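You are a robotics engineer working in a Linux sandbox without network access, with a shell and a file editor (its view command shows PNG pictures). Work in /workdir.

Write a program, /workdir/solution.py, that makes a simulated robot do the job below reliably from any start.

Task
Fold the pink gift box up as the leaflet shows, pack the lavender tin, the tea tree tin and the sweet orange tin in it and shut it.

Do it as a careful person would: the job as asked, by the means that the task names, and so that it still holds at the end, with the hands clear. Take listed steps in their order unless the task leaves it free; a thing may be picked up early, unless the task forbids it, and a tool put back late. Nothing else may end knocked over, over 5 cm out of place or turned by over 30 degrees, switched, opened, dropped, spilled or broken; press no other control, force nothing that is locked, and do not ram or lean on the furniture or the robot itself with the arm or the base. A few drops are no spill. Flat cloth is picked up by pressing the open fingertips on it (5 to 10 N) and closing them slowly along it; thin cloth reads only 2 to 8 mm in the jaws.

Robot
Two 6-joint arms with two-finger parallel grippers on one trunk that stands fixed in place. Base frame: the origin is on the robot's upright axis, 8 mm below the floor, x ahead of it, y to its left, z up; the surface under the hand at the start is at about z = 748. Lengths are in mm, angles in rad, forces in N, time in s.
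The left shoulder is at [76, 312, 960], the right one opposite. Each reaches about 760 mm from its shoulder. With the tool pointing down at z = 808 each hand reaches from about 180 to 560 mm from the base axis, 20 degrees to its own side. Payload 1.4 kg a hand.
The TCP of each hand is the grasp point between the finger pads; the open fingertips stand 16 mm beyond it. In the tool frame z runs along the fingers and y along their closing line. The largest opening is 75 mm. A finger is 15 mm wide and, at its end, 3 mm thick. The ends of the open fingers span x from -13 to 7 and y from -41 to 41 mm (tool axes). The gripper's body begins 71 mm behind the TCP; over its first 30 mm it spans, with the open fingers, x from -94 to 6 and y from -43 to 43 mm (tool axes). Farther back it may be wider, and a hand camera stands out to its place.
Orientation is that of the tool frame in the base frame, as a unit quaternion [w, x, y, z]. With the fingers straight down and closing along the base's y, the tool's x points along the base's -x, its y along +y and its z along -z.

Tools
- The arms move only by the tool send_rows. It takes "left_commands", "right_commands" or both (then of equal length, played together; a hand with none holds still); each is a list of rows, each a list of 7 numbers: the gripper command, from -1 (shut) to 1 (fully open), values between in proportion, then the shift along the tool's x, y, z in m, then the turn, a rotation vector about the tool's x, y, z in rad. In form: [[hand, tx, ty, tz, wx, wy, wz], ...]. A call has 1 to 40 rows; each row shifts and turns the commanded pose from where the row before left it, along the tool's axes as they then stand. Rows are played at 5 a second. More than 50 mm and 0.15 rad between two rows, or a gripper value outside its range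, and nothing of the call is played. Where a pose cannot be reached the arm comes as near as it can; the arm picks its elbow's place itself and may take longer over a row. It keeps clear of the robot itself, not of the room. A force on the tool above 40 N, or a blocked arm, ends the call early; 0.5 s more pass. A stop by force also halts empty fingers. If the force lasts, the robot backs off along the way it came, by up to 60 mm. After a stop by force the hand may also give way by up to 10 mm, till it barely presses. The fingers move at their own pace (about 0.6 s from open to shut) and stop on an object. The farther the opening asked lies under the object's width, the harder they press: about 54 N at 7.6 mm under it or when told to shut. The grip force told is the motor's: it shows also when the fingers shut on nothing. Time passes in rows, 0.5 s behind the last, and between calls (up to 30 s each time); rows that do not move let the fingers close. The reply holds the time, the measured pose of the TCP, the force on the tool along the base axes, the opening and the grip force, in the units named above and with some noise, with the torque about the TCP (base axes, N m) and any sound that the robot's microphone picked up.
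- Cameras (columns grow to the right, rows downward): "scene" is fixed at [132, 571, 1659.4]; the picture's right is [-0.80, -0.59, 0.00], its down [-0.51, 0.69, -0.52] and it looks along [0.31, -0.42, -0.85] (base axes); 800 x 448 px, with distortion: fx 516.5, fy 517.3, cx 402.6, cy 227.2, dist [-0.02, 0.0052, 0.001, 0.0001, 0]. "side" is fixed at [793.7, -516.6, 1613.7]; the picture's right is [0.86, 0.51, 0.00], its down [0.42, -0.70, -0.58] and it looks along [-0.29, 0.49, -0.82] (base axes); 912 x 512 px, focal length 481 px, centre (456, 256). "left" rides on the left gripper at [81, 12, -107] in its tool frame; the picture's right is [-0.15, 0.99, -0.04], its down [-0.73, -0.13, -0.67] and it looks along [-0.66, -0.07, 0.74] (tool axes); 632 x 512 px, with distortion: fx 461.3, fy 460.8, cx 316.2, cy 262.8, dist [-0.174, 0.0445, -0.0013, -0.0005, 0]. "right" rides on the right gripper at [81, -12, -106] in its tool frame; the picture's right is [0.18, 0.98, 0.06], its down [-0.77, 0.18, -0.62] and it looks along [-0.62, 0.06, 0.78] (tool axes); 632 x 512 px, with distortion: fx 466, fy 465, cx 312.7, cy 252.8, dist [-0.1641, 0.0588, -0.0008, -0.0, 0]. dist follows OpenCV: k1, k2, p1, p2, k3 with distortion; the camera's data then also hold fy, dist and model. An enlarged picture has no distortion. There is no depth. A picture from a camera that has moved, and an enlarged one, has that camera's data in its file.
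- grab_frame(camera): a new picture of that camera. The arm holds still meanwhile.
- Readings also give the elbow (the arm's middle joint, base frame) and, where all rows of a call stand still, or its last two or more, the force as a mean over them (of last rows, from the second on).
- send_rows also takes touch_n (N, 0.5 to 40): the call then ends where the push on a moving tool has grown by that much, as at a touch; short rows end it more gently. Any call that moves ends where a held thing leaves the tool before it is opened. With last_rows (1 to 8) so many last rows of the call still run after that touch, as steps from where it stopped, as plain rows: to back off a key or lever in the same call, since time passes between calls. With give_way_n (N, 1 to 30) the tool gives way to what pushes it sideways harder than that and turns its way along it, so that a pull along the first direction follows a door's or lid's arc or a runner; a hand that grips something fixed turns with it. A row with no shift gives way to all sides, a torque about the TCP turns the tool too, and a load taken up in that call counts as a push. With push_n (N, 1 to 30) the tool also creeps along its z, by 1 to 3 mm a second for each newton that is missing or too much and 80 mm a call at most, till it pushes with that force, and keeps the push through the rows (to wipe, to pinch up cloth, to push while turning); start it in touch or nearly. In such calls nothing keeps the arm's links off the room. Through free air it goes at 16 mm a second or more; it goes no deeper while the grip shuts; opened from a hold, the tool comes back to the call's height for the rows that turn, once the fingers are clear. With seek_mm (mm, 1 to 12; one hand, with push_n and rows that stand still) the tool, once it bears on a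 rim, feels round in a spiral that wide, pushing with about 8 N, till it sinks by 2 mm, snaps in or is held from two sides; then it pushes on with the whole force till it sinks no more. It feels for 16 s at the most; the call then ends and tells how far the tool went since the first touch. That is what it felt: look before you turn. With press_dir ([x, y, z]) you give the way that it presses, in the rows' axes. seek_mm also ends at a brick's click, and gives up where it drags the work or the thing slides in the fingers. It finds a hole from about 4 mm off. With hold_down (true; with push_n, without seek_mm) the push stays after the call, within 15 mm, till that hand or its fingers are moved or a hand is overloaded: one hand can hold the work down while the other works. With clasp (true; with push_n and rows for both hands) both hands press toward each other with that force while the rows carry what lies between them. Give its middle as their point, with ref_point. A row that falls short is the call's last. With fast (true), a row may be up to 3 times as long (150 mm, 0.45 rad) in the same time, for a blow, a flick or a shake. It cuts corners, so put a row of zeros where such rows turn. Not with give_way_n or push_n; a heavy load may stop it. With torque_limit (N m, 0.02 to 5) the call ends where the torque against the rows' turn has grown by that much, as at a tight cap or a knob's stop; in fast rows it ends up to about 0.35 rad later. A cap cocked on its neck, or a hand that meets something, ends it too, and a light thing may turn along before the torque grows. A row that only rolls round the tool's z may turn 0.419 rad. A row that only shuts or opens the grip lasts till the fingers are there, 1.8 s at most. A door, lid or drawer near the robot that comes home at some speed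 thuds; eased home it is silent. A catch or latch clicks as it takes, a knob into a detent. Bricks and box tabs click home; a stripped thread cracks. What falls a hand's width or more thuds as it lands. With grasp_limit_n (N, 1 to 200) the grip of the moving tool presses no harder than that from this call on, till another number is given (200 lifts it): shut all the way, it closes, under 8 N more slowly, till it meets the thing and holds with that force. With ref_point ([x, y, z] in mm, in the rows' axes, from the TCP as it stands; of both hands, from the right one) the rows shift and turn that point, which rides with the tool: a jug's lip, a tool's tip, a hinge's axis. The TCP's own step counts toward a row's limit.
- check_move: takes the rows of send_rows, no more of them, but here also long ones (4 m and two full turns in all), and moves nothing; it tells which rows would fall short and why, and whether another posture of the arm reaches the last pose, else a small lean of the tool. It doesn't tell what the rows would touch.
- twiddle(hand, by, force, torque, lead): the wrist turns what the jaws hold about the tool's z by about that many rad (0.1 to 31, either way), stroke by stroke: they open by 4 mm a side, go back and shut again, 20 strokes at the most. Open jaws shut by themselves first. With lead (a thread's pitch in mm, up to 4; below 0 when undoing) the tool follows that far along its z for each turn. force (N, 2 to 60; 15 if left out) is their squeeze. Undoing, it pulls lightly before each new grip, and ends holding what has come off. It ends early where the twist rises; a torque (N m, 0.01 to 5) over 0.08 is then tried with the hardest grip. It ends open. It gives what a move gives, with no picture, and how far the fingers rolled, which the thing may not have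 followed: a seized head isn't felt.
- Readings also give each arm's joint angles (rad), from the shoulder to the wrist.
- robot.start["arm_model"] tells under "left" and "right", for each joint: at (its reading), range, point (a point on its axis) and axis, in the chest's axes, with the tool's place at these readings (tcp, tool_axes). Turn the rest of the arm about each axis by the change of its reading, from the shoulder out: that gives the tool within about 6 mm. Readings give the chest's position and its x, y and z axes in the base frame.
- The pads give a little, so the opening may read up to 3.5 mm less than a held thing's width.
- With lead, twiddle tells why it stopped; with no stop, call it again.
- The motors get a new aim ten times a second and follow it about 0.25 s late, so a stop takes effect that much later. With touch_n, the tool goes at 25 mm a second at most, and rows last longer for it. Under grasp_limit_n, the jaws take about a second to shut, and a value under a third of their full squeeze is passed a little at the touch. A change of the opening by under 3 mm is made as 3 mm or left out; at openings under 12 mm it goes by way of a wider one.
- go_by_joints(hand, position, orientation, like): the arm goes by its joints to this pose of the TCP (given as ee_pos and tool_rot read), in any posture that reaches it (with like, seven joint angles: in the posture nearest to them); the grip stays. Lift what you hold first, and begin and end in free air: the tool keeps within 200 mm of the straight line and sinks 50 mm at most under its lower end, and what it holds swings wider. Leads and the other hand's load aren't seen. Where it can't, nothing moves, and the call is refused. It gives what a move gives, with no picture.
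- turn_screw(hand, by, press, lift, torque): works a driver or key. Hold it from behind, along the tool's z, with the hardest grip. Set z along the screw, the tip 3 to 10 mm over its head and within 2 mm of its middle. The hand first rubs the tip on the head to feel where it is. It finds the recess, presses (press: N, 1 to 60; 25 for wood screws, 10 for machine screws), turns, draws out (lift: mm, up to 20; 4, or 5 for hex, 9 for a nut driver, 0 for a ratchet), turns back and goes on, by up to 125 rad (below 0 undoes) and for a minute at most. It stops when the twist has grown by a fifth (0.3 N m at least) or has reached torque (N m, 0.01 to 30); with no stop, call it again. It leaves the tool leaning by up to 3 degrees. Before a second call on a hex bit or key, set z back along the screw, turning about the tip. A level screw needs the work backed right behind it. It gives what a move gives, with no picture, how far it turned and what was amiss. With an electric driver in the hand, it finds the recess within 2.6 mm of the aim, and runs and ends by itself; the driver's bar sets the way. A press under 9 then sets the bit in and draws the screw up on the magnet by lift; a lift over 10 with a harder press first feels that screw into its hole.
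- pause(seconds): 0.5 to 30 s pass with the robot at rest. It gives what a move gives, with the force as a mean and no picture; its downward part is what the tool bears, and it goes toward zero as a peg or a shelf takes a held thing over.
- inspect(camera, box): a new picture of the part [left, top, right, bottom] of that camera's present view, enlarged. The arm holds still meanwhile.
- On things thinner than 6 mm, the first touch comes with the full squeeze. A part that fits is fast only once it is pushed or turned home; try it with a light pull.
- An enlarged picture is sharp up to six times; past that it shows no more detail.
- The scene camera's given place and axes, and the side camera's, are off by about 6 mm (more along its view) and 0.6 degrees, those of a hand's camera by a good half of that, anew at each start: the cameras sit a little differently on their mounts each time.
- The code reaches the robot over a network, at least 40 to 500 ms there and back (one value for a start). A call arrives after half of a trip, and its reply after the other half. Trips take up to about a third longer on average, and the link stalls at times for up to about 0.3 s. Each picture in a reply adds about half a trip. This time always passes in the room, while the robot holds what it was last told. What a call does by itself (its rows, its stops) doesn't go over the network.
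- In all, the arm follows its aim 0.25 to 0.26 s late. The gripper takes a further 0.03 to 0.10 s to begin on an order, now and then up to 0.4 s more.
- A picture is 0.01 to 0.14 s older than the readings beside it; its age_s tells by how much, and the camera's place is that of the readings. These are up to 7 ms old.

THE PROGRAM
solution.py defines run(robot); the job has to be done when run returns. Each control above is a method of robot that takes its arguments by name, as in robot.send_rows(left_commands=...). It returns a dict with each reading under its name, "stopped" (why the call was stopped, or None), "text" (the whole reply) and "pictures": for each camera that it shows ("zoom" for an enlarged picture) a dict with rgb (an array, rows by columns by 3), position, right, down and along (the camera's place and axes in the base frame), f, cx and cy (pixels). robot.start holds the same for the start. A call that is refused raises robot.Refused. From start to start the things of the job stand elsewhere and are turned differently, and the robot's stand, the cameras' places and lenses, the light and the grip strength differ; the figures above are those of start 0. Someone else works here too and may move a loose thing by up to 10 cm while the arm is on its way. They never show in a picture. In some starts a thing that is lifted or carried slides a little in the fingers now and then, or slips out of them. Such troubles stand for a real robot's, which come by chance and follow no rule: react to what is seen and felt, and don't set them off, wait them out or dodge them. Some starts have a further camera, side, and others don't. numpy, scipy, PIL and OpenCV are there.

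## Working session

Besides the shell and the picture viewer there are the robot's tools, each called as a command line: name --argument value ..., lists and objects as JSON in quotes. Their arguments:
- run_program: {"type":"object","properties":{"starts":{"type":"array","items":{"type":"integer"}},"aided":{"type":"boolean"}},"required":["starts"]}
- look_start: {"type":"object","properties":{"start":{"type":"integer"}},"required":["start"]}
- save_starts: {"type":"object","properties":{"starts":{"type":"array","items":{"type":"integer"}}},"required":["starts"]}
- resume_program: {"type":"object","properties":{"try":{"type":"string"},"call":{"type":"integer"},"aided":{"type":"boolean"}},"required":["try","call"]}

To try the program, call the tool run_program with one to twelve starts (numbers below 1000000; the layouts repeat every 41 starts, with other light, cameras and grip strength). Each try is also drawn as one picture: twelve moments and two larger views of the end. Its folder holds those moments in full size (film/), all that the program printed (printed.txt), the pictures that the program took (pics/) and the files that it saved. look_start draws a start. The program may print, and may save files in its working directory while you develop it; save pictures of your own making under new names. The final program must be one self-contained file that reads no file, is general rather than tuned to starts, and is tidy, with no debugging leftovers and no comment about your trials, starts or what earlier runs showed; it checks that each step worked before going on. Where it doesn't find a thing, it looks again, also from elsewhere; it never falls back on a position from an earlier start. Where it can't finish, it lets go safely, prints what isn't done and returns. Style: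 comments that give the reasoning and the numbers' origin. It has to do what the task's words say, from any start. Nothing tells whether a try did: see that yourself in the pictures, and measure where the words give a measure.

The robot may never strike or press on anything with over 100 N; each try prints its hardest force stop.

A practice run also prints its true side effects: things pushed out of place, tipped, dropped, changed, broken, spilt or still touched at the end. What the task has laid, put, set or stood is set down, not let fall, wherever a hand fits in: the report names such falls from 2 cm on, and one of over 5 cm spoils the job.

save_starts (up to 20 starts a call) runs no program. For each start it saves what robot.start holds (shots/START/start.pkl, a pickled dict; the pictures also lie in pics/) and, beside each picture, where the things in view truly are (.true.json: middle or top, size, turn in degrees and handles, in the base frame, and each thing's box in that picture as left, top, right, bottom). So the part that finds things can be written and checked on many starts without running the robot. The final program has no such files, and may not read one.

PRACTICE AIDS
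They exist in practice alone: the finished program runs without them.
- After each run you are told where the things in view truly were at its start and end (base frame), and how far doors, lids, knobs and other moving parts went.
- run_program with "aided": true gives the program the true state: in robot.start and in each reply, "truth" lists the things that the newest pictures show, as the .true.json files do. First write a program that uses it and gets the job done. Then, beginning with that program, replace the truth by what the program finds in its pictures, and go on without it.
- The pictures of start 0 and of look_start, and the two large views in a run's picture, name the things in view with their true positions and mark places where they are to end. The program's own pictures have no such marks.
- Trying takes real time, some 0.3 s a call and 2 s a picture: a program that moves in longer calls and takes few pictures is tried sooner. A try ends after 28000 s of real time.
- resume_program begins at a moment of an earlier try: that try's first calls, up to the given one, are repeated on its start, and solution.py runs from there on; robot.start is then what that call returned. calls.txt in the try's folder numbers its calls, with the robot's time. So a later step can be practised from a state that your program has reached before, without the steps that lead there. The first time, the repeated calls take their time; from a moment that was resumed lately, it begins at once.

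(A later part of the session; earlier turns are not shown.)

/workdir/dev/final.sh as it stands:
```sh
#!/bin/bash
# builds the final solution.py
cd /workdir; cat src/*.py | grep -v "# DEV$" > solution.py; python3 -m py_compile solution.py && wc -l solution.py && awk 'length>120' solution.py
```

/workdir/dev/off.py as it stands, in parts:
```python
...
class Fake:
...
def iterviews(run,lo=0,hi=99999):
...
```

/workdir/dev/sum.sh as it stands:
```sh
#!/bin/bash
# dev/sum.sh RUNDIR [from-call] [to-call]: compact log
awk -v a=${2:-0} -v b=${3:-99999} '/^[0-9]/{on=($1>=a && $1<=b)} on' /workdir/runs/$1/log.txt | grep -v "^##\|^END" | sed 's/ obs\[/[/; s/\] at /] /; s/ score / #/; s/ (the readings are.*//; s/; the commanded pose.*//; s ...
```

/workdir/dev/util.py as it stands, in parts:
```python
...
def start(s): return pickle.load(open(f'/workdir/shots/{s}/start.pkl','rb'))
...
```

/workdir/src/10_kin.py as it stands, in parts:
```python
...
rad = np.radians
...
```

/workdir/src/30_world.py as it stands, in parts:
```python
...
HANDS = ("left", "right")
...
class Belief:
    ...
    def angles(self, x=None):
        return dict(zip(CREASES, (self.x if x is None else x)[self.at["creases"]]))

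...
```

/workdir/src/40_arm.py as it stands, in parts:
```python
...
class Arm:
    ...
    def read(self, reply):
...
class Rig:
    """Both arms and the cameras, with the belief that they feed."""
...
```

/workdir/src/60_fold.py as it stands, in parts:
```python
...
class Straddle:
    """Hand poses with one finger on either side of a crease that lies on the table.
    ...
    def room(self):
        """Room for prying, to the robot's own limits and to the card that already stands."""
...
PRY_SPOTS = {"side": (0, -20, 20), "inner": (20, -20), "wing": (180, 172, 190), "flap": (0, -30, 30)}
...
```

run_program --starts '[1089,1096,1137]' --aided true

```text
start 1089: the program ran to its end; ended at 839 s after 527 calls; force stops 0; side effects: none; picture: runs/119_start1089/film.png
truly, at the start (base frame, mm): pink gift box middle [398.0, -241.0, 740.0], turned 158.0 degrees; lavender tin middle [535.0, -17.0, 752.0], turned 134.0 degrees; pink gift box inside top [398.0, -243.0, 741.0], turned 158.0 degrees; tea tree tin middle [403.0, 82.0, 752.0], turned 103.0 degrees; sweet orange tin middle [454.0, 26.0, 752.0], turned 103.0 degrees; pink gift box right back ear middle [255.0, -276.0, 740.0], turned to 0.0 degrees (shut 90.0, open 0.0); pink gift box right side middle [286.0, -197.0, 740.0], turned to 0.0 degrees (shut 90.0, open 0.0); pink gift box back wall middle [366.0, -321.0, 740.0], turned to -0.0 degrees (shut 90.0, open 0.0); pink gift box right lid wing middle [234.0, -358.0, 740.0], turned to 0.0 degrees (shut 90.0, open 0.0); pink gift box right front ear middle [319.0, -116.0, 740.0], turned to -0.0 degrees (shut 90.0, open 0.0); pink gift box lid middle [336.0, -396.0, 740.0], turned to -0.0 degrees (shut 90.0, open 0.0);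 pink gift box front wall middle [430.0, -162.0, 740.0], turned to -0.0 degrees (shut 90.0, open 0.0); pink gift box wall top middle [440.0, -136.0, 740.0], turned to -0.0 degrees (shut 90.0, open 0.0); tin tray middle [467.0, 33.0, 744.0], turned -119.0 degrees; pink gift box inner wall middle [450.0, -111.0, 740.0], turned to -0.0 degrees (shut 90.0, open 0.0); pink gift box left back ear middle [478.0, -365.0, 740.0], turned to 0.0 degrees (shut 90.0, open 0.0)
truly, at the end (base frame, mm): pink gift box middle [377.0, -214.0, 740.0], turned -177.0 degrees; lavender tin middle [535.0, -17.0, 752.0], turned 134.0 degrees; pink gift box inside top [377.0, -216.0, 742.0], turned -177.0 degrees; tea tree tin middle [403.0, 82.0, 752.0], turned 103.0 degrees; sweet orange tin middle [454.0, 26.0, 752.0], turned 103.0 degrees; pink gift box right back ear middle [310.0, -277.0, 764.0], turned to 87.5 degrees (shut 90.0, open 0.0); pink gift box right lid wing middle [275.0, -388.0, 740.0], turned to 0.0 degrees (shut 90.0, open 0.0); pink gift box lid middle [385.0, -380.0, 740.0], turned to 0.1 degrees (shut 90.0, open 0.0); pink gift box lid flap middle [388.0, -456.0, 740.0], turned to 0.0 degrees (shut 90.0, open 0.0); pink gift box back wall middle [381.0, -300.0, 740.0], turned to -0.0 degrees (shut 90.0, open 0.0); pink gift box right side middle [280.0, -219.0, 764.0], turned to 89.5 degrees (shut 90.0, open 0.0); pink gift box left back ear middle [451.0, -272.0, 766.0], turned to 82.4 degrees (shut 90.0, open 0.0); pink gift box left lid wing middle [494.0, -378.0, 740.0], turned to 0.1 degrees (shut 90.0, open 0.0); pink gift box right front ear middle [306.0, -158.0, 765.0], turned to 87.1 degrees (shut 90.0, open 0.0); pink gift box left side middle [475.0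, -209.0, 764.0], turned to 86.5 degrees (shut 90.0, open 0.0); pink gift box left front ear middle [443.0, -148.0, 766.0], turned to 80.4 degrees (shut 90.0, open 0.0)
truly, parts that move: pink gift box right back ear turns from 90 (shut) to 0 (open) degrees: 0 at the start, -62.8 to 136.8 on the way, 87.5 at the end; pink gift box right side turns from 90 (shut) to 0 (open) degrees: 0 at the start, 0 to 158 on the way, 89.5 at the end; pink gift box back wall turns from 90 (shut) to 0 (open) degrees: -0 at the start, -0.8 to 0.3 on the way, -0 at the end; pink gift box right lid wing turns from 90 (shut) to 0 (open) degrees: 0 at the start, 0 to 0 on the way, 0 at the end; pink gift box right front ear turns from 90 (shut) to 0 (open) degrees: -0 at the start, -62.5 to 147.3 on the way, 87.1 at the end; pink gift box lid turns from 90 (shut) to 0 (open) degrees: -0 at the start, -0 to 1.5 on the way, 0.1 at the end; pink gift box front wall turns from 90 (shut) to 0 (open) degrees: -0 at the start, -1.6 to 0.2 on the way, -0.6 at the end; pink gift box wall top turns from 90 (shut) to 0 (open) degrees: -0 at the start, -0.1 to 0.5 on the way, 0.2 at the end

start 1096: the program ran to its end; ended at 1239 s after 713 calls; force stops 0; side effects: none; picture: runs/119_start1096/film.png
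truly, at the start (base frame, mm): pink gift box middle [514.0, 38.0, 747.0], turned -155.0 degrees; lavender tin middle [613.0, 450.0, 759.0], turned 21.0 degrees; pink gift box inside top [515.0, 36.0, 748.0], turned -155.0 degrees; tea tree tin middle [558.0, 360.0, 759.0], turned 95.0 degrees; sweet orange tin middle [488.0, 320.0, 759.0], turned -29.0 degrees; pink gift box right side middle [405.0, -14.0, 747.0], turned to 0.0 degrees (shut 90.0, open 0.0); pink gift box right front ear middle [368.0, 65.0, 747.0], turned to -0.0 degrees (shut 90.0, open 0.0); pink gift box right back ear middle [442.0, -91.0, 747.0], turned to 0.0 degrees (shut 90.0, open 0.0); pink gift box right lid wing middle [487.0, -162.0, 747.0], turned to 0.0 degrees (shut 90.0, open 0.0); pink gift box front wall middle [478.0, 115.0, 747.0], turned to -0.0 degrees (shut 90.0, open 0.0); pink gift box wall top middle [466.0, 140.0, 747.0], turned to -0.0 degrees (shut 90.0, open 0.0); pink gift box inner wall middle [455.0, 164.0, 747.0], turned to -0.0 degrees (shut 90.0, open 0.0); pink gift box back wall middle [551.0, -40.0, 747.0], turned to -0.0 degrees (shut 90.0, open 0.0); pink gift box lid middle [585.0, -113.0, 747.0], turned to -0.0 degrees (shut 90.0, open 0.0); tin tray middle [566.0, 383.0, 751.0], turned 127.0 degrees; pink gift box left side middle [624.0, 89.0, 747.0], turned to 0.0 degrees (shut 90.0, open 0.0)
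truly, at the end (base frame, mm): pink gift box middle [427.0, -16.0, 747.0], turned -170.0 degrees; lavender tin middle [613.0, 450.0, 759.0], turned 21.0 degrees; pink gift box inside top [427.0, -17.0, 749.0], turned -170.0 degrees; tea tree tin middle [558.0, 360.0, 759.0], turned 95.0 degrees; sweet orange tin middle [488.0, 320.0, 759.0], turned -29.0 degrees; pink gift box right lid wing middle [347.0, -201.0, 747.0], turned to 0.1 degrees (shut 90.0, open 0.0); pink gift box lid flap middle [468.0, -255.0, 747.0], turned to 0.0 degrees (shut 90.0, open 0.0); pink gift box lid middle [455.0, -180.0, 747.0], turned to 0.3 degrees (shut 90.0, open 0.0); tin tray middle [566.0, 383.0, 751.0], turned 127.0 degrees; pink gift box inner wall middle [403.0, 122.0, 747.0], turned to 0.2 degrees (shut 90.0, open 0.0); pink gift box right back ear middle [364.0, -87.0, 775.0], turned to 87.5 degrees (shut 90.0, open 0.0); pink gift box wall top middle [408.0, 96.0, 747.0], turned to 0.2 degrees (shut 90.0, open 0.0); pink gift box back wall middle [441.0, -100.0, 747.0], turned to 0.1 degrees (shut 90.0, open 0.0); pink gift box front wall middle [412.0, 69.0, 747.0], turned to -0.6 degrees (shut 90.0, open 0.0); pink gift box right front ear middle [346.0, 31.0, 776.0], turned to 86.7 degrees (shut 90.0, open 0.0); pink gift box right side middle [328.0, -33.0, 771.0], turned to 80.8 degrees (shut 90.0, open 0.0)
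truly, parts that move: pink gift box right side turns from 90 (shut) to 0 (open) degrees: 0 at the start, 0 to 139.6 on the way, 80.8 at the end; pink gift box right front ear turns from 90 (shut) to 0 (open) degrees: -0 at the start, -7 to 139.4 on the way, 86.7 at the end; pink gift box right back ear turns from 90 (shut) to 0 (open) degrees: 0 at the start, -7.2 to 139.9 on the way, 87.5 at the end; pink gift box right lid wing turns from 90 (shut) to 0 (open) degrees: 0 at the start, 0 to 0.1 on the way, 0.1 at the end; pink gift box front wall turns from 90 (shut) to 0 (open) degrees: -0 at the start, -2.8 to 0.6 on the way, -0.6 at the end; pink gift box wall top turns from 90 (shut) to 0 (open) degrees: -0 at the start, -0.1 to 0.8 on the way, 0.2 at the end; pink gift box inner wall turns from 90 (shut) to 0 (open) degrees: -0 at the start, -0 to 1.3 on the way, 0.2 at the end; pink gift box back wall turns from 90 (shut) to 0 (open) degrees: -0 at the start, -2.5 to 0.5 on the way, 0.1 at the end
Backing off: the left hand cannot reach along its way
Backing off: the left hand cannot reach along its way
Backing off: the hands have no room for that
Backing off: the hands have no room for that
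Backing off: the hands have no room for that

start 1137: the program ran to its end; ended at 1194 s after 739 calls; force stops 0; side effects: none; picture: runs/119_start1137/film.png
truly, at the start (base frame, mm): pink gift box middle [514.0, 38.0, 746.0], turned -155.0 degrees; lavender tin middle [613.0, 450.0, 758.0], turned 21.0 degrees; pink gift box inside top [515.0, 36.0, 747.0], turned -155.0 degrees; tea tree tin middle [558.0, 359.0, 758.0], turned 95.0 degrees; sweet orange tin middle [488.0, 320.0, 758.0], turned -29.0 degrees; pink gift box right front ear middle [368.0, 65.0, 746.0], turned to -0.0 degrees (shut 90.0, open 0.0); pink gift box right side middle [405.0, -14.0, 746.0], turned to 0.0 degrees (shut 90.0, open 0.0); pink gift box right back ear middle [442.0, -91.0, 746.0], turned to 0.0 degrees (shut 90.0, open 0.0); pink gift box front wall middle [478.0, 115.0, 746.0], turned to -0.0 degrees (shut 90.0, open 0.0); pink gift box wall top middle [466.0, 140.0, 746.0], turned to -0.0 degrees (shut 90.0, open 0.0); pink gift box inner wall middle [455.0, 164.0, 746.0], turned to -0.0 degrees (shut 90.0, open 0.0); pink gift box right lid wing middle [487.0, -162.0, 746.0], turned to 0.0 degrees (shut 90.0, open 0.0); pink gift box back wall middle [551.0, -40.0, 746.0], turned to -0.0 degrees (shut 90.0, open 0.0); pink gift box lid middle [585.0, -113.0, 746.0], turned to -0.0 degrees (shut 90.0, open 0.0); pink gift box left front ear middle [586.0, 168.0, 746.0], turned to -0.0 degrees (shut 90.0, open 0.0); pink gift box left side middle [624.0, 89.0, 746.0], turned to 0.0 degrees (shut 90.0, open 0.0)
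truly, at the end (base frame, mm): pink gift box middle [429.0, -105.0, 746.0], turned -172.0 degrees; lavender tin middle [613.0, 450.0, 758.0], turned 21.0 degrees; tea tree tin middle [558.0, 359.0, 758.0], turned 95.0 degrees; sweet orange tin middle [488.0, 320.0, 758.0], turned -29.0 degrees; pink gift box right lid wing middle [345.0, -288.0, 746.0], turned to 0.1 degrees (shut 90.0, open 0.0); pink gift box lid flap middle [465.0, -345.0, 746.0], turned to 0.1 degrees (shut 90.0, open 0.0); pink gift box lid middle [453.0, -270.0, 746.0], turned to 0.4 degrees (shut 90.0, open 0.0); pink gift box right back ear middle [369.0, -177.0, 770.0], turned to 82.0 degrees (shut 90.0, open 0.0); pink gift box back wall middle [442.0, -190.0, 746.0], turned to -0.1 degrees (shut 90.0, open 0.0); pink gift box right side middle [333.0, -119.0, 770.0], turned to 88.7 degrees (shut 90.0, open 0.0); tin tray middle [566.0, 383.0, 750.0], turned 127.0 degrees; pink gift box left lid wing middle [562.0, -256.0, 746.0], turned to 0.8 degrees (shut 90.0, open 0.0); pink gift box left back ear middle [509.0, -155.0, 771.0], turned to 83.7 degrees (shut 90.0, open 0.0); pink gift box right front ear middle [354.0, -57.0, 770.0], turned to 88.5 degrees (shut 90.0, open 0.0); pink gift box left side middle [526.0, -91.0, 770.0], turned to 86.2 degrees (shut 90.0, open 0.0); pink gift box inner wall middle [409.0, 34.0, 746.0], turned to 0.0 degrees (shut 90.0, open 0.0)
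truly, parts that move: pink gift box right front ear turns from 90 (shut) to 0 (open) degrees: -0 at the start, -33.2 to 157.2 on the way, 88.5 at the end; pink gift box right side turns from 90 (shut) to 0 (open) degrees: 0 at the start, 0 to 149.9 on the way, 88.7 at the end; pink gift box right back ear turns from 90 (shut) to 0 (open) degrees: 0 at the start, -33.7 to 138.4 on the way, 82 at the end; pink gift box front wall turns from 90 (shut) to 0 (open) degrees: -0 at the start, -3.9 to 1 on the way, 0 at the end; pink gift box wall top turns from 90 (shut) to 0 (open) degrees: -0 at the start, -0 to 1.8 on the way, -0 at the end; pink gift box inner wall turns from 90 (shut) to 0 (open) degrees: -0 at the start, -0 to 3 on the way, 0 at the end; pink gift box right lid wing turns from 90 (shut) to 0 (open) degrees: 0 at the start, 0 to 0.1 on the way, 0.1 at the end; pink gift box back wall turns from 90 (shut) to 0 (open) degrees: -0 at the start, -3.1 to 0.9 on the way, -0.1 at the end
```

```bash
cd /workdir && cp dev/final_115.py solution.py; for r in 1089 1096 1137; do grep -h recalib runs/119_start$r/log.txt; dev/sum.sh 119_start$r | cut -c1-150; done
```

```text
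   recalibrated 0.16 0.78

65 RAISE_PANEL s+ 163 0 #20 [9] 405,-244,158 s+=29^58
95 RAISE_PANEL s+ 163 0 #20 [9] 404,-244,158 s+=82^135
127 RAISE_PANEL s+ 173 0 #18 [9] 405,-243,158 s+=92^145 fe+=-29 be+=-30
159 RAISE_PANEL s- 163 0 #19 [9] 397,-241,159 s-=24
191 RAISE_PANEL s- 163 0 #21 [9] 398,-241,159 s-=81^116
223 RAISE_PANEL s- 173 0 #19 [9] 398,-241,159 s-=90^144 fe-=-18 be-=-19
255 FOLD_EAR fe+ #13 [13] 396,-240,159 fe+=23
305 FOLD_EAR fe+ #27 [11] 396,-239,159 fe+=87
349 CARRY 365,-210,178 () #24 [4] 363,-212,178 s+=89
368 FOLD_EAR fe- #15 [13] 380,-215,185 fe-=80
422 FOLD_EAR be+ #24 [13] 380,-215,185 be+=88
472 FOLD_EAR be- #28 [11] 377,-214,183 s-=87 be-=83^92 UNDONE []

77 DRAG 435,-15,206 #22 [6] 459,-1,205
100 DRAG 435,-15,205 #22 [4] 444,-12,205
123 RAISE_PANEL s- 163 0 #-3 TROUBLE the left hand cannot reach along its way [ 'raise_panel', 'pry', 'sink', 'line'] [11] 444,-11,205
146 RAISE_PANEL s- 163 1 #1 [11] 444,-10,205
182 RAISE_PANEL s- 163 2 #0 TROUBLE the left hand cannot reach along its way [ 'raise_panel', 'pry', 'sink', 'line'] [20] 445,-12,205 be-=-4/0
216 DRAG 425,15,205 #22 [8] 434,12,205 be-=0
243 RAISE_PANEL s- 163 3 #15 [9] 422,8,206 s-=20/22^51
277 RAISE_PANEL s- 163 3 #17 [9] 422,8,206 s-=77^87
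309 RAISE_PANEL s- 173 3 #18 [9] 422,8,206 s-=89^146 fe-=-21 be-=-21
341 CARRY 445,-61,189 () #19 [6] 444,-63,189
364 CARRY 455,-90,182 () #24 [4] 449,-88,182
383 RAISE_PANEL s+ 163 0 #7 [9] 456,-87,182 s+=21^57
413 RAISE_PANEL s+ 163 0 #2 [9] 456,-88,183 s+=80^120
445 RAISE_PANEL s+ 173 0 #-223 TROUBLE the hands have no room for that ['attempt', 'perform', 'perform'] [4] 457,-89,183
456 CARRY 445,-135,190 () #24 [4] 444,-133,190
473 RAISE_PANEL s+ 175 0 #-231 TROUBLE the hands have no room for that ['attempt', 'perform', 'perform'] [4] 445,-131,190
484 RAISE_PANEL s+ 175 0 #-235 TROUBLE the hands have no room for that ['attempt', 'perform', 'perform'] [4] 444,-132,190
495 FOLD_EAR fe+ #26 [11] 443,-133,190 fe+=86
543 CARRY 425,-15,190 () #24 [4] 426,-15,190
562 FOLD_EAR fe- #31 [13] 421,-14,190 fe-=87
612 FOLD_EAR be+ #30 [11] 424,-15,190 be+=88
658 FOLD_EAR be- #13 [11] 423,-16,190 be-=83 UNDONE []
   recalibrated 0.23 0.84
   recalibrated 0.44 0.98

77 DRAG 425,0.0,205 #22 [8] 452,11,205
102 DRAG 425,0.0,205 #22 [8] 441,6,205
131 DRAG 425,0.0,205 #22 [8] 440,6,205
160 RAISE_PANEL s- 163 0 #15 [9] 428,2,206 s-=24/22
194 RAISE_PANEL s- 163 0 #17 [9] 429,1,205 s-=18/10 fe-=-4/0 be-=-4/0
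226 RAISE_PANEL s- 173 1 #17 [9] 426,-2,206
258 RAISE_PANEL s- 173 2 #17 [9] 411,-11,207 s-=27/26^57 fe-=-1/1 be-=-1/0
290 RAISE_PANEL s- 173 2 #17 [13] 411,-15,207 s-=79^136
326 CARRY 415,-60,190 () #19 [6] 411,-58,190
351 RAISE_PANEL s- 175 2 #19 [9] 401,-62,190 s-=86^144 fe-=-7 be-=-7
381 CARRY 465,-150,178 () #24 [4] 463,-148,178
400 RAISE_PANEL s+ 163 0 #11 [9] 468,-147,178 s+=23^56
432 CARRY 425,75,186 () #14  recalibrated 0.44 0.98 [6] 420,69,186
455 RAISE_PANEL s+ 163 0 #12 [9] 422,75,185 s+=78^113
485 RAISE_PANEL s+ 173 0 #12 [9] 422,74,185 s+=89^146 fe+=-12 be+=-12
517 FOLD_EAR fe+ #28 [11] 421,70,185 fe+=92/89
569 FOLD_EAR fe- #32 [13] 423,75,185 fe-=87
621 FOLD_EAR be+ #12 [11] 422,71,186 fe+=89 be+=82
669 CARRY 435,-105,190 () #24 [6] 431,-106,189
690 FOLD_EAR be- #31 [13] 428,-108,188 be-=84^92 UNDONE []
```

```bash
cd /workdir && sed -i '58s/halfway/between/;60s/halfway/between/' src/78_tins.py && grep -n "between" src/78_tins.py | cut -c1-100; sed -n 20,66p src/60_fold.py | cut -c1-130; grep -n -A4 "^def worth" src/*.py | cut -c1-150; cat > dev/t1096.py <<'E'
exec(open('/workdir/dev/off.py').read())
def P(*a): pass
D=P
run='119_start1096'
f=Fake(0); f.start=pickle.load(open(f'/workdir/runs/{run}/start.pkl','rb')); rig=Rig(f); b=rig.belief
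v=next(iterviews(run,446,470)); b.x,b.P=v.d['x'].copy(),v.d['P'].copy(); print({k:round(np.degrees(a)) for k,a in b.angles().items() if abs(a)>.03})
hands=[Straddle(*c) for c in itertools.product(rig.arms.values(),['side+'],PRY_SPOTS['side'],(1,-1),rad([0,-10,10]))]
rooms=[h.room() for h in hands]; print([(a,round(max(r for r,h in zip(rooms,hands) if h.arm.hand==a))) for a in HANDS])
E
python3 dev/t1096.py
```

```text
57:        """The best pair of grasps with the same tilt, where the arm also reaches half way betwee
58:        between = np.array([arm.joints(*tin_grasps(arm, (source + goal) / 2 + 60 * Z))[1] for arm
60:        least = np.minimum(np.minimum(first, second), worth(200 * between - 8)[..., (turns + turn
114:        raise Failed(f"the {name} is not between the fingers")
class Straddle:
    """Hand poses with one finger on either side of a crease that lies on the table.

    Places are complex numbers: outward from the crease, and up. A positive lean tips the hand
    inward, `pitch` tips it along the crease, and `roll` is the side that its camera is on.
    """

    def __init__(self, arm, name, along, roll, pitch=0.0):
        self.arm, self.name, self.panel = arm, name, PANELS[name]
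        self.origin = self.panel.pivot + along * np.abs(self.panel.axis)
        self.upright = rot(self.panel.outward * pitch) @ frame(-Z, roll * self.panel.axis)
        self.outer = self.upright[:, 1] @ self.panel.outward    # the outer finger's side in the tool
        outline = self.panel.outline.astype(np.float32)
        self.depth = max(depth for depth in np.arange(38, 51, 0.25) if cv2.pointPolygonTest(
            outline, tuple((self.origin + depth * self.panel.outward)[:2]), False) >= 0)

    def edge(self, angles=None):
        R, t = panel_poses({**self.arm.belief.angles(), **(angles or {})})[self.name]
        edge = R @ (self.origin + self.depth * self.panel.outward) + t - self.origin
        return edge @ self.panel.outward + 1j * edge[2]

    def force(self, inward, down):
        return -inward * self.arm.belief.box_pose()[1] @ self.panel.outward - down * Z

    def pose(self, place, lean, aside=0.0):
        """The middle between the fingertips lies `aside` from the place, towards the outer one."""
        origin, turn = self.arm.belief.box_pose()
        axes = turn @ rot(self.panel.axis * lean) @ self.upright
        point = self.origin + place.real * self.panel.outward + place.imag * Z
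        corner = 7 * np.clip(5 * self.upright[2, 0], -1, 1)     # a pitched finger touches with this
        return origin + turn @ point + axes @ [-corner, self.outer * aside, 0], axes

    def heeled(self, lean, opening):
        """The pose with the inner fingertip on its spot."""
        return self.pose(SKIN * 1j - self.heel, lean, opening / 2)

    def stroke(self, leans):
        """Poses that turn about the inner fingertip while the outer pad carries the edge."""
        edge = self.edge()
        heel = self.heel = min(FULL_OPENING - 5 - edge.real, self.depth - 2.5)
        poses = [self.heeled(LEVEL, FULL_OPENING)]
        for lean in leans:
            crease = heel * np.exp(-1j * (lean - LEVEL))
            span = crease.real + np.sqrt(max(self.depth ** 2 - (edge.imag - crease.imag) ** 2, 0))
            poses.append(self.heeled(lean, span))
        return poses

src/50_plan.py:229:def worth(room):
src/50_plan.py-230-    """Room counts fully up to 15 mm and hardly beyond 40; a lack of it counts tenfold."""
src/50_plan.py-231-    return np.interp(room, [-1000, 0, 15, 40], [-10000, 0, 15, 22])
src/50_plan.py-232-
src/50_plan.py-233-
{'side+': 80, 'side-': 88, 'front ear-': -21, 'back ear-': -21}
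[('left', -50), ('right', -22)]
```

```bash
cd /workdir && dev/final.sh && cp solution.py dev/final_120.py && diff dev/final_115.py solution.py | grep -c '^[<>]'; grep -n -E "truth|DEV|\b[PDS]\(" solution.py | head; python3 -m pyflakes solution.py 2>&1 | head -5; sed -n '/^def recalibrate/,/^def look_at/p' solution.py
```

```text
2739 solution.py
43
python3.13: No module named pyflakes
def recalibrate(view):
    """A half-hidden box can mislead the fixed camera: learn its errors afresh if more edges then show."""
    belief = view.belief
    before, found = belief.snapshot(), edges_found(view, belief.x)
    if len(found) > 100 and found.mean() < FOUND + 0.1:
        belief.reset(belief.at[view.camera, "camera"], 0, FIXED_CAMERA)
        fit_box(view)
        if edges_found(view, belief.x).sum() < max(found.mean() + 0.15, FOUND) * len(found):
            belief.restore(before)


def look_at(rig, arm, target, distance, shun=()):
```

run_program --starts '[1150,1154,1163,1165,1169,1171,1178,1180,1181,1183,1187,1188]'

```text
start 1150: the program ran to its end; ended at 2331 s after 1316 calls; force stops 0; side effects: none; picture: runs/120_start1150/film.png
truly, at the start (base frame, mm): pink gift box middle [484.0, -207.0, 740.0], turned 144.0 degrees; lavender tin middle [386.0, 86.0, 752.0], turned 57.0 degrees; pink gift box inside top [483.0, -208.0, 741.0], turned 144.0 degrees; tea tree tin middle [460.0, 128.0, 752.0], turned -132.0 degrees; sweet orange tin middle [509.0, 187.0, 752.0], turned -95.0 degrees; pink gift box right back ear middle [337.0, -204.0, 740.0], turned to 0.0 degrees (shut 90.0, open 0.0); pink gift box right side middle [387.0, -136.0, 740.0], turned to 0.0 degrees (shut 90.0, open 0.0); pink gift box right lid wing middle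 [296.0, -278.0, 740.0], turned to 0.0 degrees (shut 90.0, open 0.0); pink gift box back wall middle [434.0, -276.0, 740.0], turned to -0.0 degrees (shut 90.0, open 0.0); pink gift box right front ear middle [439.0, -65.0, 740.0], turned to -0.0 degrees (shut 90.0, open 0.0); pink gift box lid middle [386.0, -341.0, 740.0], turned to -0.0 degrees (shut 90.0, open 0.0); pink gift box front wall middle [535.0, -138.0, 740.0], turned to -0.0 degrees (shut 90.0, open 0.0); pink gift box wall top middle [551.0, -115.0, 740.0], turned to -0.0 degrees (shut 90.0, open 0.0); pink gift box lid flap middle [341.0, -402.0, 740.0], turned to 0.0 degrees (shut 90.0, open 0.0); pink gift box inner wall middle [567.0, -94.0, 740.0], turned to -0.0 degrees (shut 90.0, open 0.0); pink gift box left back ear middle [531.0, -347.0, 740.0], turned to 0.0 degrees (shut 90.0, open 0.0)
truly, at the end (base frame, mm): pink gift box middle [387.0, -134.0, 740.0], turned 178.0 degrees; lavender tin middle [443.0, -139.0, 750.0], turned -30.0 degrees; pink gift box inside top [387.0, -136.0, 741.0], turned 178.0 degrees; tea tree tin middle [330.0, -135.0, 750.0], turned -32.0 degrees; sweet orange tin middle [391.0, -137.0, 750.0], turned -44.0 degrees; pink gift box right back ear middle [315.0, -190.0, 764.0], turned to 89.4 degrees (shut 90.0, open 0.0); pink gift box back wall middle [385.0, -197.0, 764.0], turned to 87.4 degrees (shut 90.0, open 0.0); pink gift box lid middle [387.0, -141.0, 788.0], turned to 92.6 degrees (shut 90.0, open 0.0); pink gift box left back ear middle [454.0, -195.0, 764.0], turned to 89.4 degrees (shut 90.0, open 0.0); pink gift box right lid wing middle [295.0, -135.0, 770.0], turned to 91.0 degrees (shut 90.0, open 0.0); pink gift box right side middle [291.0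, -131.0, 764.0], turned to 90.0 degrees (shut 90.0, open 0.0); pink gift box left lid wing middle [478.0, -142.0, 770.0], turned to 92.3 degrees (shut 90.0, open 0.0); pink gift box wall top middle [389.0, -76.0, 788.0], turned to 90.1 degrees (shut 90.0, open 0.0); pink gift box left side middle [483.0, -138.0, 764.0], turned to 89.9 degrees (shut 90.0, open 0.0); tin tray middle [441.0, 146.0, 744.0], turned 125.0 degrees; pink gift box lid flap middle [389.0, -84.0, 768.0], turned to 86.9 degrees (shut 90.0, open 0.0)
truly, parts that move: pink gift box right back ear turns from 90 (shut) to 0 (open) degrees: 0 at the start, -61.7 to 136.4 on the way, 89.4 at the end; pink gift box right side turns from 90 (shut) to 0 (open) degrees: 0 at the start, 0 to 157.4 on the way, 90 at the end; pink gift box right lid wing turns from 90 (shut) to 0 (open) degrees: 0 at the start, 0 to 156.7 on the way, 91 at the end; pink gift box back wall turns from 90 (shut) to 0 (open) degrees: -0 at the start, -1.2 to 90.6 on the way, 87.4 at the end; pink gift box right front ear turns from 90 (shut) to 0 (open) degrees: -0 at the start, -61.4 to 147.5 on the way, 89.6 at the end; pink gift box lid turns from 90 (shut) to 0 (open) degrees: -0 at the start, -0.1 to 92.9 on the way, 92.6 at the end; pink gift box front wall turns from 90 (shut) to 0 (open) degrees: -0 at the start, -2.7 to 90.7 on the way, 89.4 at the end; pink gift box wall top turns from 90 (shut) to 0 (open) degrees: -0 at the start, -0.1 to 97.4 on the way, 90.1 at the end
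Backing off: the left hand has met something
The box is folded, packed and shut.

start 1154: the program ran to its end; ended at 2295 s after 1327 calls; force stops 1, the hardest at 40 N; side effects: none; picture: runs/120_start1154/film.png
truly, at the start (base frame, mm): pink gift box middle [455.0, -95.0, 743.0], turned 168.0 degrees; lavender tin middle [520.0, 312.0, 755.0], turned 10.0 degrees; pink gift box inside top [454.0, -97.0, 745.0], turned 168.0 degrees; tea tree tin middle [375.0, 191.0, 755.0], turned -99.0 degrees; sweet orange tin middle [433.0, 260.0, 755.0], turned -102.0 degrees; pink gift box right side middle [337.0, -70.0, 743.0], turned to 0.0 degrees (shut 90.0, open 0.0); pink gift box right back ear middle [319.0, -153.0, 743.0], turned to 0.0 degrees (shut 90.0, open 0.0); pink gift box right front ear middle [356.0, 16.0, 743.0], turned to -0.0 degrees (shut 90.0, open 0.0); pink gift box right lid wing middle [312.0, -237.0, 743.0], turned to 0.0 degrees (shut 90.0, open 0.0); tin tray middle [451.0, 269.0, 747.0], turned 129.0 degrees; pink gift box back wall middle [436.0, -179.0, 743.0], turned to -0.0 degrees (shut 90.0, open 0.0); pink gift box front wall middle [473.0, -12.0, 743.0], turned to -0.0 degrees (shut 90.0, open 0.0); pink gift box wall top middle [479.0, 15.0, 743.0], turned to -0.0 degrees (shut 90.0, open 0.0); pink gift box inner wall middle [484.0, 41.0, 743.0], turned to -0.0 degrees (shut 90.0, open 0.0); pink gift box lid middle [419.0, -258.0, 743.0], turned to -0.0 degrees (shut 90.0, open 0.0); pink gift box lid flap middle [403.0, -332.0, 743.0], turned to 0.0 degrees (shut 90.0, open 0.0)
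truly, at the end (base frame, mm): pink gift box middle [383.0, -74.0, 743.0], turned 178.0 degrees; lavender tin middle [443.0, -80.0, 753.0], turned -45.0 degrees; pink gift box inside top [383.0, -76.0, 745.0], turned 178.0 degrees; tea tree tin middle [325.0, -77.0, 753.0], turned 15.0 degrees; sweet orange tin middle [386.0, -77.0, 753.0], turned -145.0 degrees; tin tray middle [451.0, 269.0, 747.0], turned 129.0 degrees; pink gift box right back ear middle [311.0, -130.0, 767.0], turned to 89.4 degrees (shut 90.0, open 0.0); pink gift box back wall middle [381.0, -137.0, 767.0], turned to 87.2 degrees (shut 90.0, open 0.0); pink gift box left back ear middle [451.0, -136.0, 767.0], turned to 89.4 degrees (shut 90.0, open 0.0); pink gift box lid middle [383.0, -82.0, 793.0], turned to 90.9 degrees (shut 90.0, open 0.0); pink gift box right lid wing middle [292.0, -75.0, 776.0], turned to 91.0 degrees (shut 90.0, open 0.0); pink gift box right side middle [287.0, -71.0, 767.0], turned to 89.3 degrees (shut 90.0, open 0.0); pink gift box left lid wing middle [474.0, -82.0, 776.0], turned to 92.8 degrees (shut 90.0, open 0.0); pink gift box left side middle [480.0, -78.0, 767.0], turned to 89.3 degrees (shut 90.0, open 0.0); pink gift box wall top middle [386.0, -16.0, 791.0], turned to 87.7 degrees (shut 90.0, open 0.0); pink gift box lid flap middle [385.0, -24.0, 775.0], turned to 88.5 degrees (shut 90.0, open 0.0)
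truly, parts that move: pink gift box right side turns from 90 (shut) to 0 (open) degrees: 0 at the start, 0 to 149 on the way, 89.3 at the end; pink gift box right back ear turns from 90 (shut) to 0 (open) degrees: 0 at the start, -30.4 to 138.4 on the way, 89.4 at the end; pink gift box right front ear turns from 90 (shut) to 0 (open) degrees: -0 at the start, -29.9 to 139 on the way, 89.6 at the end; pink gift box right lid wing turns from 90 (shut) to 0 (open) degrees: 0 at the start, 0 to 156 on the way, 91 at the end; pink gift box back wall turns from 90 (shut) to 0 (open) degrees: -0 at the start, -0.7 to 90.6 on the way, 87.2 at the end; pink gift box front wall turns from 90 (shut) to 0 (open) degrees: -0 at the start, -3.1 to 90.6 on the way, 89.4 at the end; pink gift box wall top turns from 90 (shut) to 0 (open) degrees: -0 at the start, -0.1 to 97.7 on the way, 87.7 at the end; pink gift box inner wall turns from 90 (shut) to 0 (open) degrees: -0 at the start, -0 to 110.3 on the way, 91.5 at the end
Backing off: stopped in row 2 (right hand): the force on the tool passed its limit at 40 N (the readings are from after the stop); the commanded pose is now the measured one
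The box is folded, packed and shut.

start 1163: the program ran to its end; ended at 2172 s after 1216 calls; force stops 0; side effects: none; picture: runs/120_start1163/film.png
truly, at the start (base frame, mm): pink gift box middle [422.0, -240.0, 741.0], turned 169.0 degrees; lavender tin middle [606.0, 89.0, 753.0], turned 96.0 degrees; pink gift box inside top [421.0, -241.0, 742.0], turned 169.0 degrees; tea tree tin middle [522.0, 118.0, 753.0], turned 19.0 degrees; sweet orange tin middle [448.0, 97.0, 753.0], turned 0.0 degrees; pink gift box right side middle [303.0, -217.0, 741.0], turned to -0.0 degrees (shut 90.0, open 0.0); pink gift box right front ear middle [320.0, -131.0, 741.0], turned to -0.0 degrees (shut 90.0, open 0.0); pink gift box front wall middle [438.0, -155.0, 741.0], turned to -0.0 degrees (shut 90.0, open 0.0); pink gift box wall top middle [443.0, -128.0, 741.0], turned to -0.0 degrees (shut 90.0, open 0.0); pink gift box inner wall middle [448.0, -102.0, 741.0], turned to -0.0 degrees (shut 90.0, open 0.0); pink gift box right back ear middle [287.0, -301.0, 741.0], turned to 0.0 degrees (shut 90.0, open 0.0); pink gift box back wall middle [406.0, -324.0, 741.0], turned to -0.0 degrees (shut 90.0, open 0.0); pink gift box left side middle [540.0, -262.0, 741.0], turned to 0.0 degrees (shut 90.0, open 0.0); pink gift box left front ear middle [556.0, -176.0, 741.0], turned to -0.0 degrees (shut 90.0, open 0.0); pink gift box right lid wing middle [282.0, -385.0, 741.0], turned to 0.0 degrees (shut 90.0, open 0.0); pink gift box lid middle [390.0, -403.0, 741.0], turned to -0.0 degrees (shut 90.0, open 0.0)
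truly, at the end (base frame, mm): pink gift box middle [419.0, -76.0, 741.0], turned 170.0 degrees; lavender tin middle [473.0, -91.0, 751.0], turned 57.0 degrees; pink gift box inside top [419.0, -78.0, 742.0], turned 170.0 degrees; sweet orange tin middle [421.0, -80.0, 751.0], turned 131.0 degrees; pink gift box right back ear middle [341.0, -121.0, 765.0], turned to 89.4 degrees (shut 90.0, open 0.0); pink gift box back wall middle [408.0, -138.0, 765.0], turned to 87.4 degrees (shut 90.0, open 0.0); pink gift box left back ear middle [478.0, -146.0, 765.0], turned to 89.4 degrees (shut 90.0, open 0.0); pink gift box lid middle [418.0, -83.0, 789.0], turned to 92.7 degrees (shut 90.0, open 0.0); pink gift box right lid wing middle [329.0, -64.0, 771.0], turned to 92.3 degrees (shut 90.0, open 0.0); pink gift box right side middle [324.0, -59.0, 765.0], turned to 90.0 degrees (shut 90.0, open 0.0); pink gift box left lid wing middle [508.0, -96.0, 771.0], turned to 93.6 degrees (shut 90.0, open 0.0); pink gift box left side middle [515.0, -93.0, 765.0], turned to 89.4 degrees (shut 90.0, open 0.0); pink gift box wall top middle [430.0, -18.0, 789.0], turned to 89.8 degrees (shut 90.0, open 0.0); tin tray middle [517.0, 99.0, 745.0], turned -89.0 degrees; pink gift box lid flap middle [428.0, -27.0, 769.0], turned to 86.9 degrees (shut 90.0, open 0.0); pink gift box right front ear middle [363.0, -7.0, 765.0], turned to 89.6 degrees (shut 90.0, open 0.0)
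truly, parts that move: pink gift box right side turns from 90 (shut) to 0 (open) degrees: -0 at the start, -0 to 157.5 on the way, 90 at the end; pink gift box right front ear turns from 90 (shut) to 0 (open) degrees: -0 at the start, -58.7 to 136.6 on the way, 89.6 at the end; pink gift box front wall turns from 90 (shut) to 0 (open) degrees: -0 at the start, -3.1 to 90.6 on the way, 89.4 at the end; pink gift box wall top turns from 90 (shut) to 0 (open) degrees: -0 at the start, -0.1 to 97.5 on the way, 89.8 at the end; pink gift box inner wall turns from 90 (shut) to 0 (open) degrees: -0 at the start, -0 to 109.8 on the way, 89.4 at the end; pink gift box right back ear turns from 90 (shut) to 0 (open) degrees: 0 at the start, -59 to 147.2 on the way, 89.4 at the end; pink gift box back wall turns from 90 (shut) to 0 (open) degrees: -0 at the start, -0.3 to 90.6 on the way, 87.4 at the end; pink gift box left side turns from 90 (shut) to 0 (open) degrees: 0 at the start, 0 to 145.9 on the way, 89.4 at the end
The box is folded, packed and shut.

start 1165: the program ran to its end; ended at 2537 s after 1529 calls; force stops 0; side effects: none; picture: runs/120_start1165/film.png
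truly, at the start (base frame, mm): pink gift box middle [326.0, -320.0, 747.0], turned 171.0 degrees; lavender tin middle [373.0, 65.0, 759.0], turned 163.0 degrees; pink gift box inside top [325.0, -321.0, 748.0], turned 171.0 degrees; tea tree tin middle [367.0, 0.0, 759.0], turned -166.0 degrees; sweet orange tin middle [325.0, -93.0, 759.0], turned 43.0 degrees; pink gift box back wall middle [312.0, -404.0, 747.0], turned to -0.0 degrees (shut 90.0, open 0.0); pink gift box front wall middle [340.0, -235.0, 747.0], turned to -0.0 degrees (shut 90.0, open 0.0); pink gift box right side middle [207.0, -300.0, 747.0], turned to 0.0 degrees (shut 90.0, open 0.0); pink gift box left side middle [445.0, -339.0, 747.0], turned to 0.0 degrees (shut 90.0, open 0.0); pink gift box wall top middle [344.0, -208.0, 747.0], turned to -0.0 degrees (shut 90.0, open 0.0); pink gift box right back ear middle [193.0, -384.0, 747.0], turned to 0.0 degrees (shut 90.0, open 0.0); pink gift box left back ear middle [431.0, -423.0, 747.0], turned to 0.0 degrees (shut 90.0, open 0.0); pink gift box lid middle [299.0, -484.0, 747.0], turned to -0.0 degrees (shut 90.0, open 0.0); pink gift box right front ear middle [221.0, -214.0, 747.0], turned to -0.0 degrees (shut 90.0, open 0.0); pink gift box inner wall middle [348.0, -182.0, 747.0], turned to -0.0 degrees (shut 90.0, open 0.0); pink gift box left front ear middle [459.0, -253.0, 747.0], turned to -0.0 degrees (shut 90.0, open 0.0)
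truly, at the end (base frame, mm): pink gift box middle [389.0, -248.0, 747.0], turned 163.0 degrees; lavender tin middle [443.0, -269.0, 757.0], turned 77.0 degrees; pink gift box inside top [389.0, -250.0, 748.0], turned 163.0 degrees; tea tree tin middle [334.0, -235.0, 757.0], turned -135.0 degrees; sweet orange tin middle [387.0, -251.0, 757.0], turned -14.0 degrees; pink gift box back wall middle [371.0, -308.0, 771.0], turned to 87.2 degrees (shut 90.0, open 0.0); pink gift box right back ear middle [306.0, -284.0, 771.0], turned to 89.4 degrees (shut 90.0, open 0.0); pink gift box lid middle [387.0, -255.0, 797.0], turned to 90.4 degrees (shut 90.0, open 0.0); pink gift box left back ear middle [439.0, -324.0, 771.0], turned to 89.4 degrees (shut 90.0, open 0.0); pink gift box right lid wing middle [301.0, -225.0, 780.0], turned to 91.2 degrees (shut 90.0, open 0.0); pink gift box right side middle [297.0, -220.0, 771.0], turned to 89.8 degrees (shut 90.0, open 0.0); pink gift box left lid wing middle [475.0, -278.0, 780.0], turned to 93.4 degrees (shut 90.0, open 0.0); pink gift box wall top middle [407.0, -192.0, 795.0], turned to 87.4 degrees (shut 90.0, open 0.0); pink gift box lid flap middle [404.0, -200.0, 780.0], turned to 88.9 degrees (shut 90.0, open 0.0); pink gift box left side middle [482.0, -276.0, 771.0], turned to 89.3 degrees (shut 90.0, open 0.0); pink gift box inner wall middle [405.0, -196.0, 771.0], turned to 91.8 degrees (shut 90.0, open 0.0)
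truly, parts that move: pink gift box back wall turns from 90 (shut) to 0 (open) degrees: -0 at the start, -0.4 to 90.5 on the way, 87.2 at the end; pink gift box front wall turns from 90 (shut) to 0 (open) degrees: -0 at the start, -2.3 to 91.3 on the way, 89.4 at the end; pink gift box right side turns from 90 (shut) to 0 (open) degrees: 0 at the start, 0 to 149.4 on the way, 89.8 at the end; pink gift box left side turns from 90 (shut) to 0 (open) degrees: 0 at the start, 0 to 146.2 on the way, 89.3 at the end; pink gift box wall top turns from 90 (shut) to 0 (open) degrees: -0 at the start, -0.1 to 98.7 on the way, 87.4 at the end; pink gift box right back ear turns from 90 (shut) to 0 (open) degrees: 0 at the start, -31.9 to 157.9 on the way, 89.4 at the end; pink gift box left back ear turns from 90 (shut) to 0 (open) degrees: 0 at the start, -21.5 to 138.7 on the way, 89.4 at the end; pink gift box lid turns from 90 (shut) to 0 (open) degrees: -0 at the start, -0.1 to 91 on the way, 90.4 at the end
The box is folded, packed and shut.

start 1169: the program ran to its end; ended at 2532 s after 1471 calls; force stops 1, the hardest at 40 N; side effects: none; picture: runs/120_start1169/film.png
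truly, at the start (base frame, mm): pink gift box middle [431.0, -110.0, 732.0], turned -9.0 degrees; lavender tin middle [516.0, 214.0, 744.0], turned 29.0 degrees; pink gift box inside top [431.0, -108.0, 734.0], turned -9.0 degrees; tea tree tin middle [441.0, 216.0, 744.0], turned 5.0 degrees; sweet orange tin middle [368.0, 249.0, 744.0], turned 112.0 degrees; pink gift box left side middle [312.0, -91.0, 732.0], turned to 0.0 degrees (shut 90.0, open 0.0); pink gift box left front ear middle [298.0, -177.0, 732.0], turned to -0.0 degrees (shut 90.0, open 0.0); pink gift box left back ear middle [325.0, -7.0, 732.0], turned to 0.0 degrees (shut 90.0, open 0.0); pink gift box front wall middle [417.0, -194.0, 732.0], turned to -0.0 degrees (shut 90.0, open 0.0); pink gift box left lid wing middle [349.0, 74.0, 732.0], turned to 0.0 degrees (shut 90.0, open 0.0); pink gift box wall top middle [413.0, -221.0, 732.0], turned to -0.0 degrees (shut 90.0, open 0.0); pink gift box back wall middle [444.0, -25.0, 732.0], turned to -0.0 degrees (shut 90.0, open 0.0); pink gift box inner wall middle [408.0, -248.0, 732.0], turned to -0.0 degrees (shut 90.0, open 0.0); pink gift box lid middle [457.0, 54.0, 732.0], turned to -0.0 degrees (shut 90.0, open 0.0); pink gift box right side middle [550.0, -129.0, 732.0], turned to 0.0 degrees (shut 90.0, open 0.0); pink gift box right front ear middle [536.0, -215.0, 732.0], turned to -0.0 degrees (shut 90.0, open 0.0)
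truly, at the end (base frame, mm): pink gift box middle [373.0, -105.0, 732.0], turned 175.0 degrees; lavender tin middle [430.0, -113.0, 742.0], turned 6.0 degrees; pink gift box inside top [373.0, -107.0, 734.0], turned 175.0 degrees; tea tree tin middle [315.0, -103.0, 742.0], turned 51.0 degrees; sweet orange tin middle [373.0, -106.0, 742.0], turned 10.0 degrees; pink gift box back wall middle [367.0, -167.0, 757.0], turned to 87.4 degrees (shut 90.0, open 0.0); pink gift box right back ear middle [299.0, -157.0, 756.0], turned to 89.4 degrees (shut 90.0, open 0.0); tin tray middle [450.0, 212.0, 736.0], turned -100.0 degrees; pink gift box left back ear middle [437.0, -169.0, 756.0], turned to 89.4 degrees (shut 90.0, open 0.0); pink gift box lid middle [372.0, -112.0, 780.0], turned to 92.8 degrees (shut 90.0, open 0.0); pink gift box right lid wing middle [281.0, -101.0, 763.0], turned to 90.4 degrees (shut 90.0, open 0.0); pink gift box right side middle [277.0, -96.0, 757.0], turned to 90.2 degrees (shut 90.0, open 0.0); pink gift box left lid wing middle [464.0, -118.0, 763.0], turned to 91.7 degrees (shut 90.0, open 0.0); pink gift box left side middle [469.0, -114.0, 757.0], turned to 90.6 degrees (shut 90.0, open 0.0); pink gift box wall top middle [378.0, -47.0, 781.0], turned to 87.5 degrees (shut 90.0, open 0.0); pink gift box lid flap middle [378.0, -55.0, 760.0], turned to 86.8 degrees (shut 90.0, open 0.0)
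truly, parts that move: pink gift box left side turns from 90 (shut) to 0 (open) degrees: 0 at the start, 0 to 159.6 on the way, 90.6 at the end; pink gift box left front ear turns from 90 (shut) to 0 (open) degrees: -0 at the start, -74.2 to 147.5 on the way, 89.6 at the end; pink gift box left back ear turns from 90 (shut) to 0 (open) degrees: 0 at the start, -74.1 to 146.4 on the way, 89.4 at the end; pink gift box front wall turns from 90 (shut) to 0 (open) degrees: -0 at the start, -3.3 to 90.6 on the way, 89.4 at the end; pink gift box left lid wing turns from 90 (shut) to 0 (open) degrees: 0 at the start, 0 to 159.7 on the way, 91.7 at the end; pink gift box wall top turns from 90 (shut) to 0 (open) degrees: -0 at the start, -0.1 to 98.1 on the way, 87.5 at the end; pink gift box back wall turns from 90 (shut) to 0 (open) degrees: -0 at the start, -2.2 to 90.6 on the way, 87.4 at the end; pink gift box inner wall turns from 90 (shut) to 0 (open) degrees: -0 at the start, -0 to 109.6 on the way, 91.7 at the end
Backing off: the right fingers have closed on nothing
Backing off: stopped in row 3 (right hand): the force on the tool passed its limit at 40 N (the readings are from after the stop); the commanded pose is now the measured one
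The box is folded, packed and shut.

start 1171: the program ran to its end; ended at 2257 s after 1334 calls; force stops 0; side effects: none; picture: runs/120_start1171/film.png
truly, at the start (base frame, mm): pink gift box middle [398.0, -242.0, 744.0], turned 158.0 degrees; lavender tin middle [535.0, -17.0, 756.0], turned 134.0 degrees; pink gift box inside top [398.0, -243.0, 746.0], turned 158.0 degrees; tea tree tin middle [403.0, 82.0, 756.0], turned 103.0 degrees; sweet orange tin middle [454.0, 26.0, 756.0], turned 103.0 degrees; pink gift box right side middle [286.0, -197.0, 744.0], turned to 0.0 degrees (shut 90.0, open 0.0); pink gift box right front ear middle [319.0, -116.0, 744.0], turned to -0.0 degrees (shut 90.0, open 0.0); pink gift box right back ear middle [255.0, -276.0, 744.0], turned to 0.0 degrees (shut 90.0, open 0.0); pink gift box front wall middle [430.0, -162.0, 744.0], turned to -0.0 degrees (shut 90.0, open 0.0); pink gift box back wall middle [366.0, -321.0, 744.0], turned to -0.0 degrees (shut 90.0, open 0.0); pink gift box wall top middle [440.0, -136.0, 744.0], turned to -0.0 degrees (shut 90.0, open 0.0); pink gift box inner wall middle [450.0, -111.0, 744.0], turned to -0.0 degrees (shut 90.0, open 0.0); pink gift box right lid wing middle [234.0, -358.0, 744.0], turned to 0.0 degrees (shut 90.0, open 0.0); pink gift box lid middle [336.0, -396.0, 744.0], turned to -0.0 degrees (shut 90.0, open 0.0); pink gift box left side middle [510.0, -286.0, 744.0], turned to 0.0 degrees (shut 90.0, open 0.0); pink gift box left front ear middle [543.0, -205.0, 744.0], turned to -0.0 degrees (shut 90.0, open 0.0)
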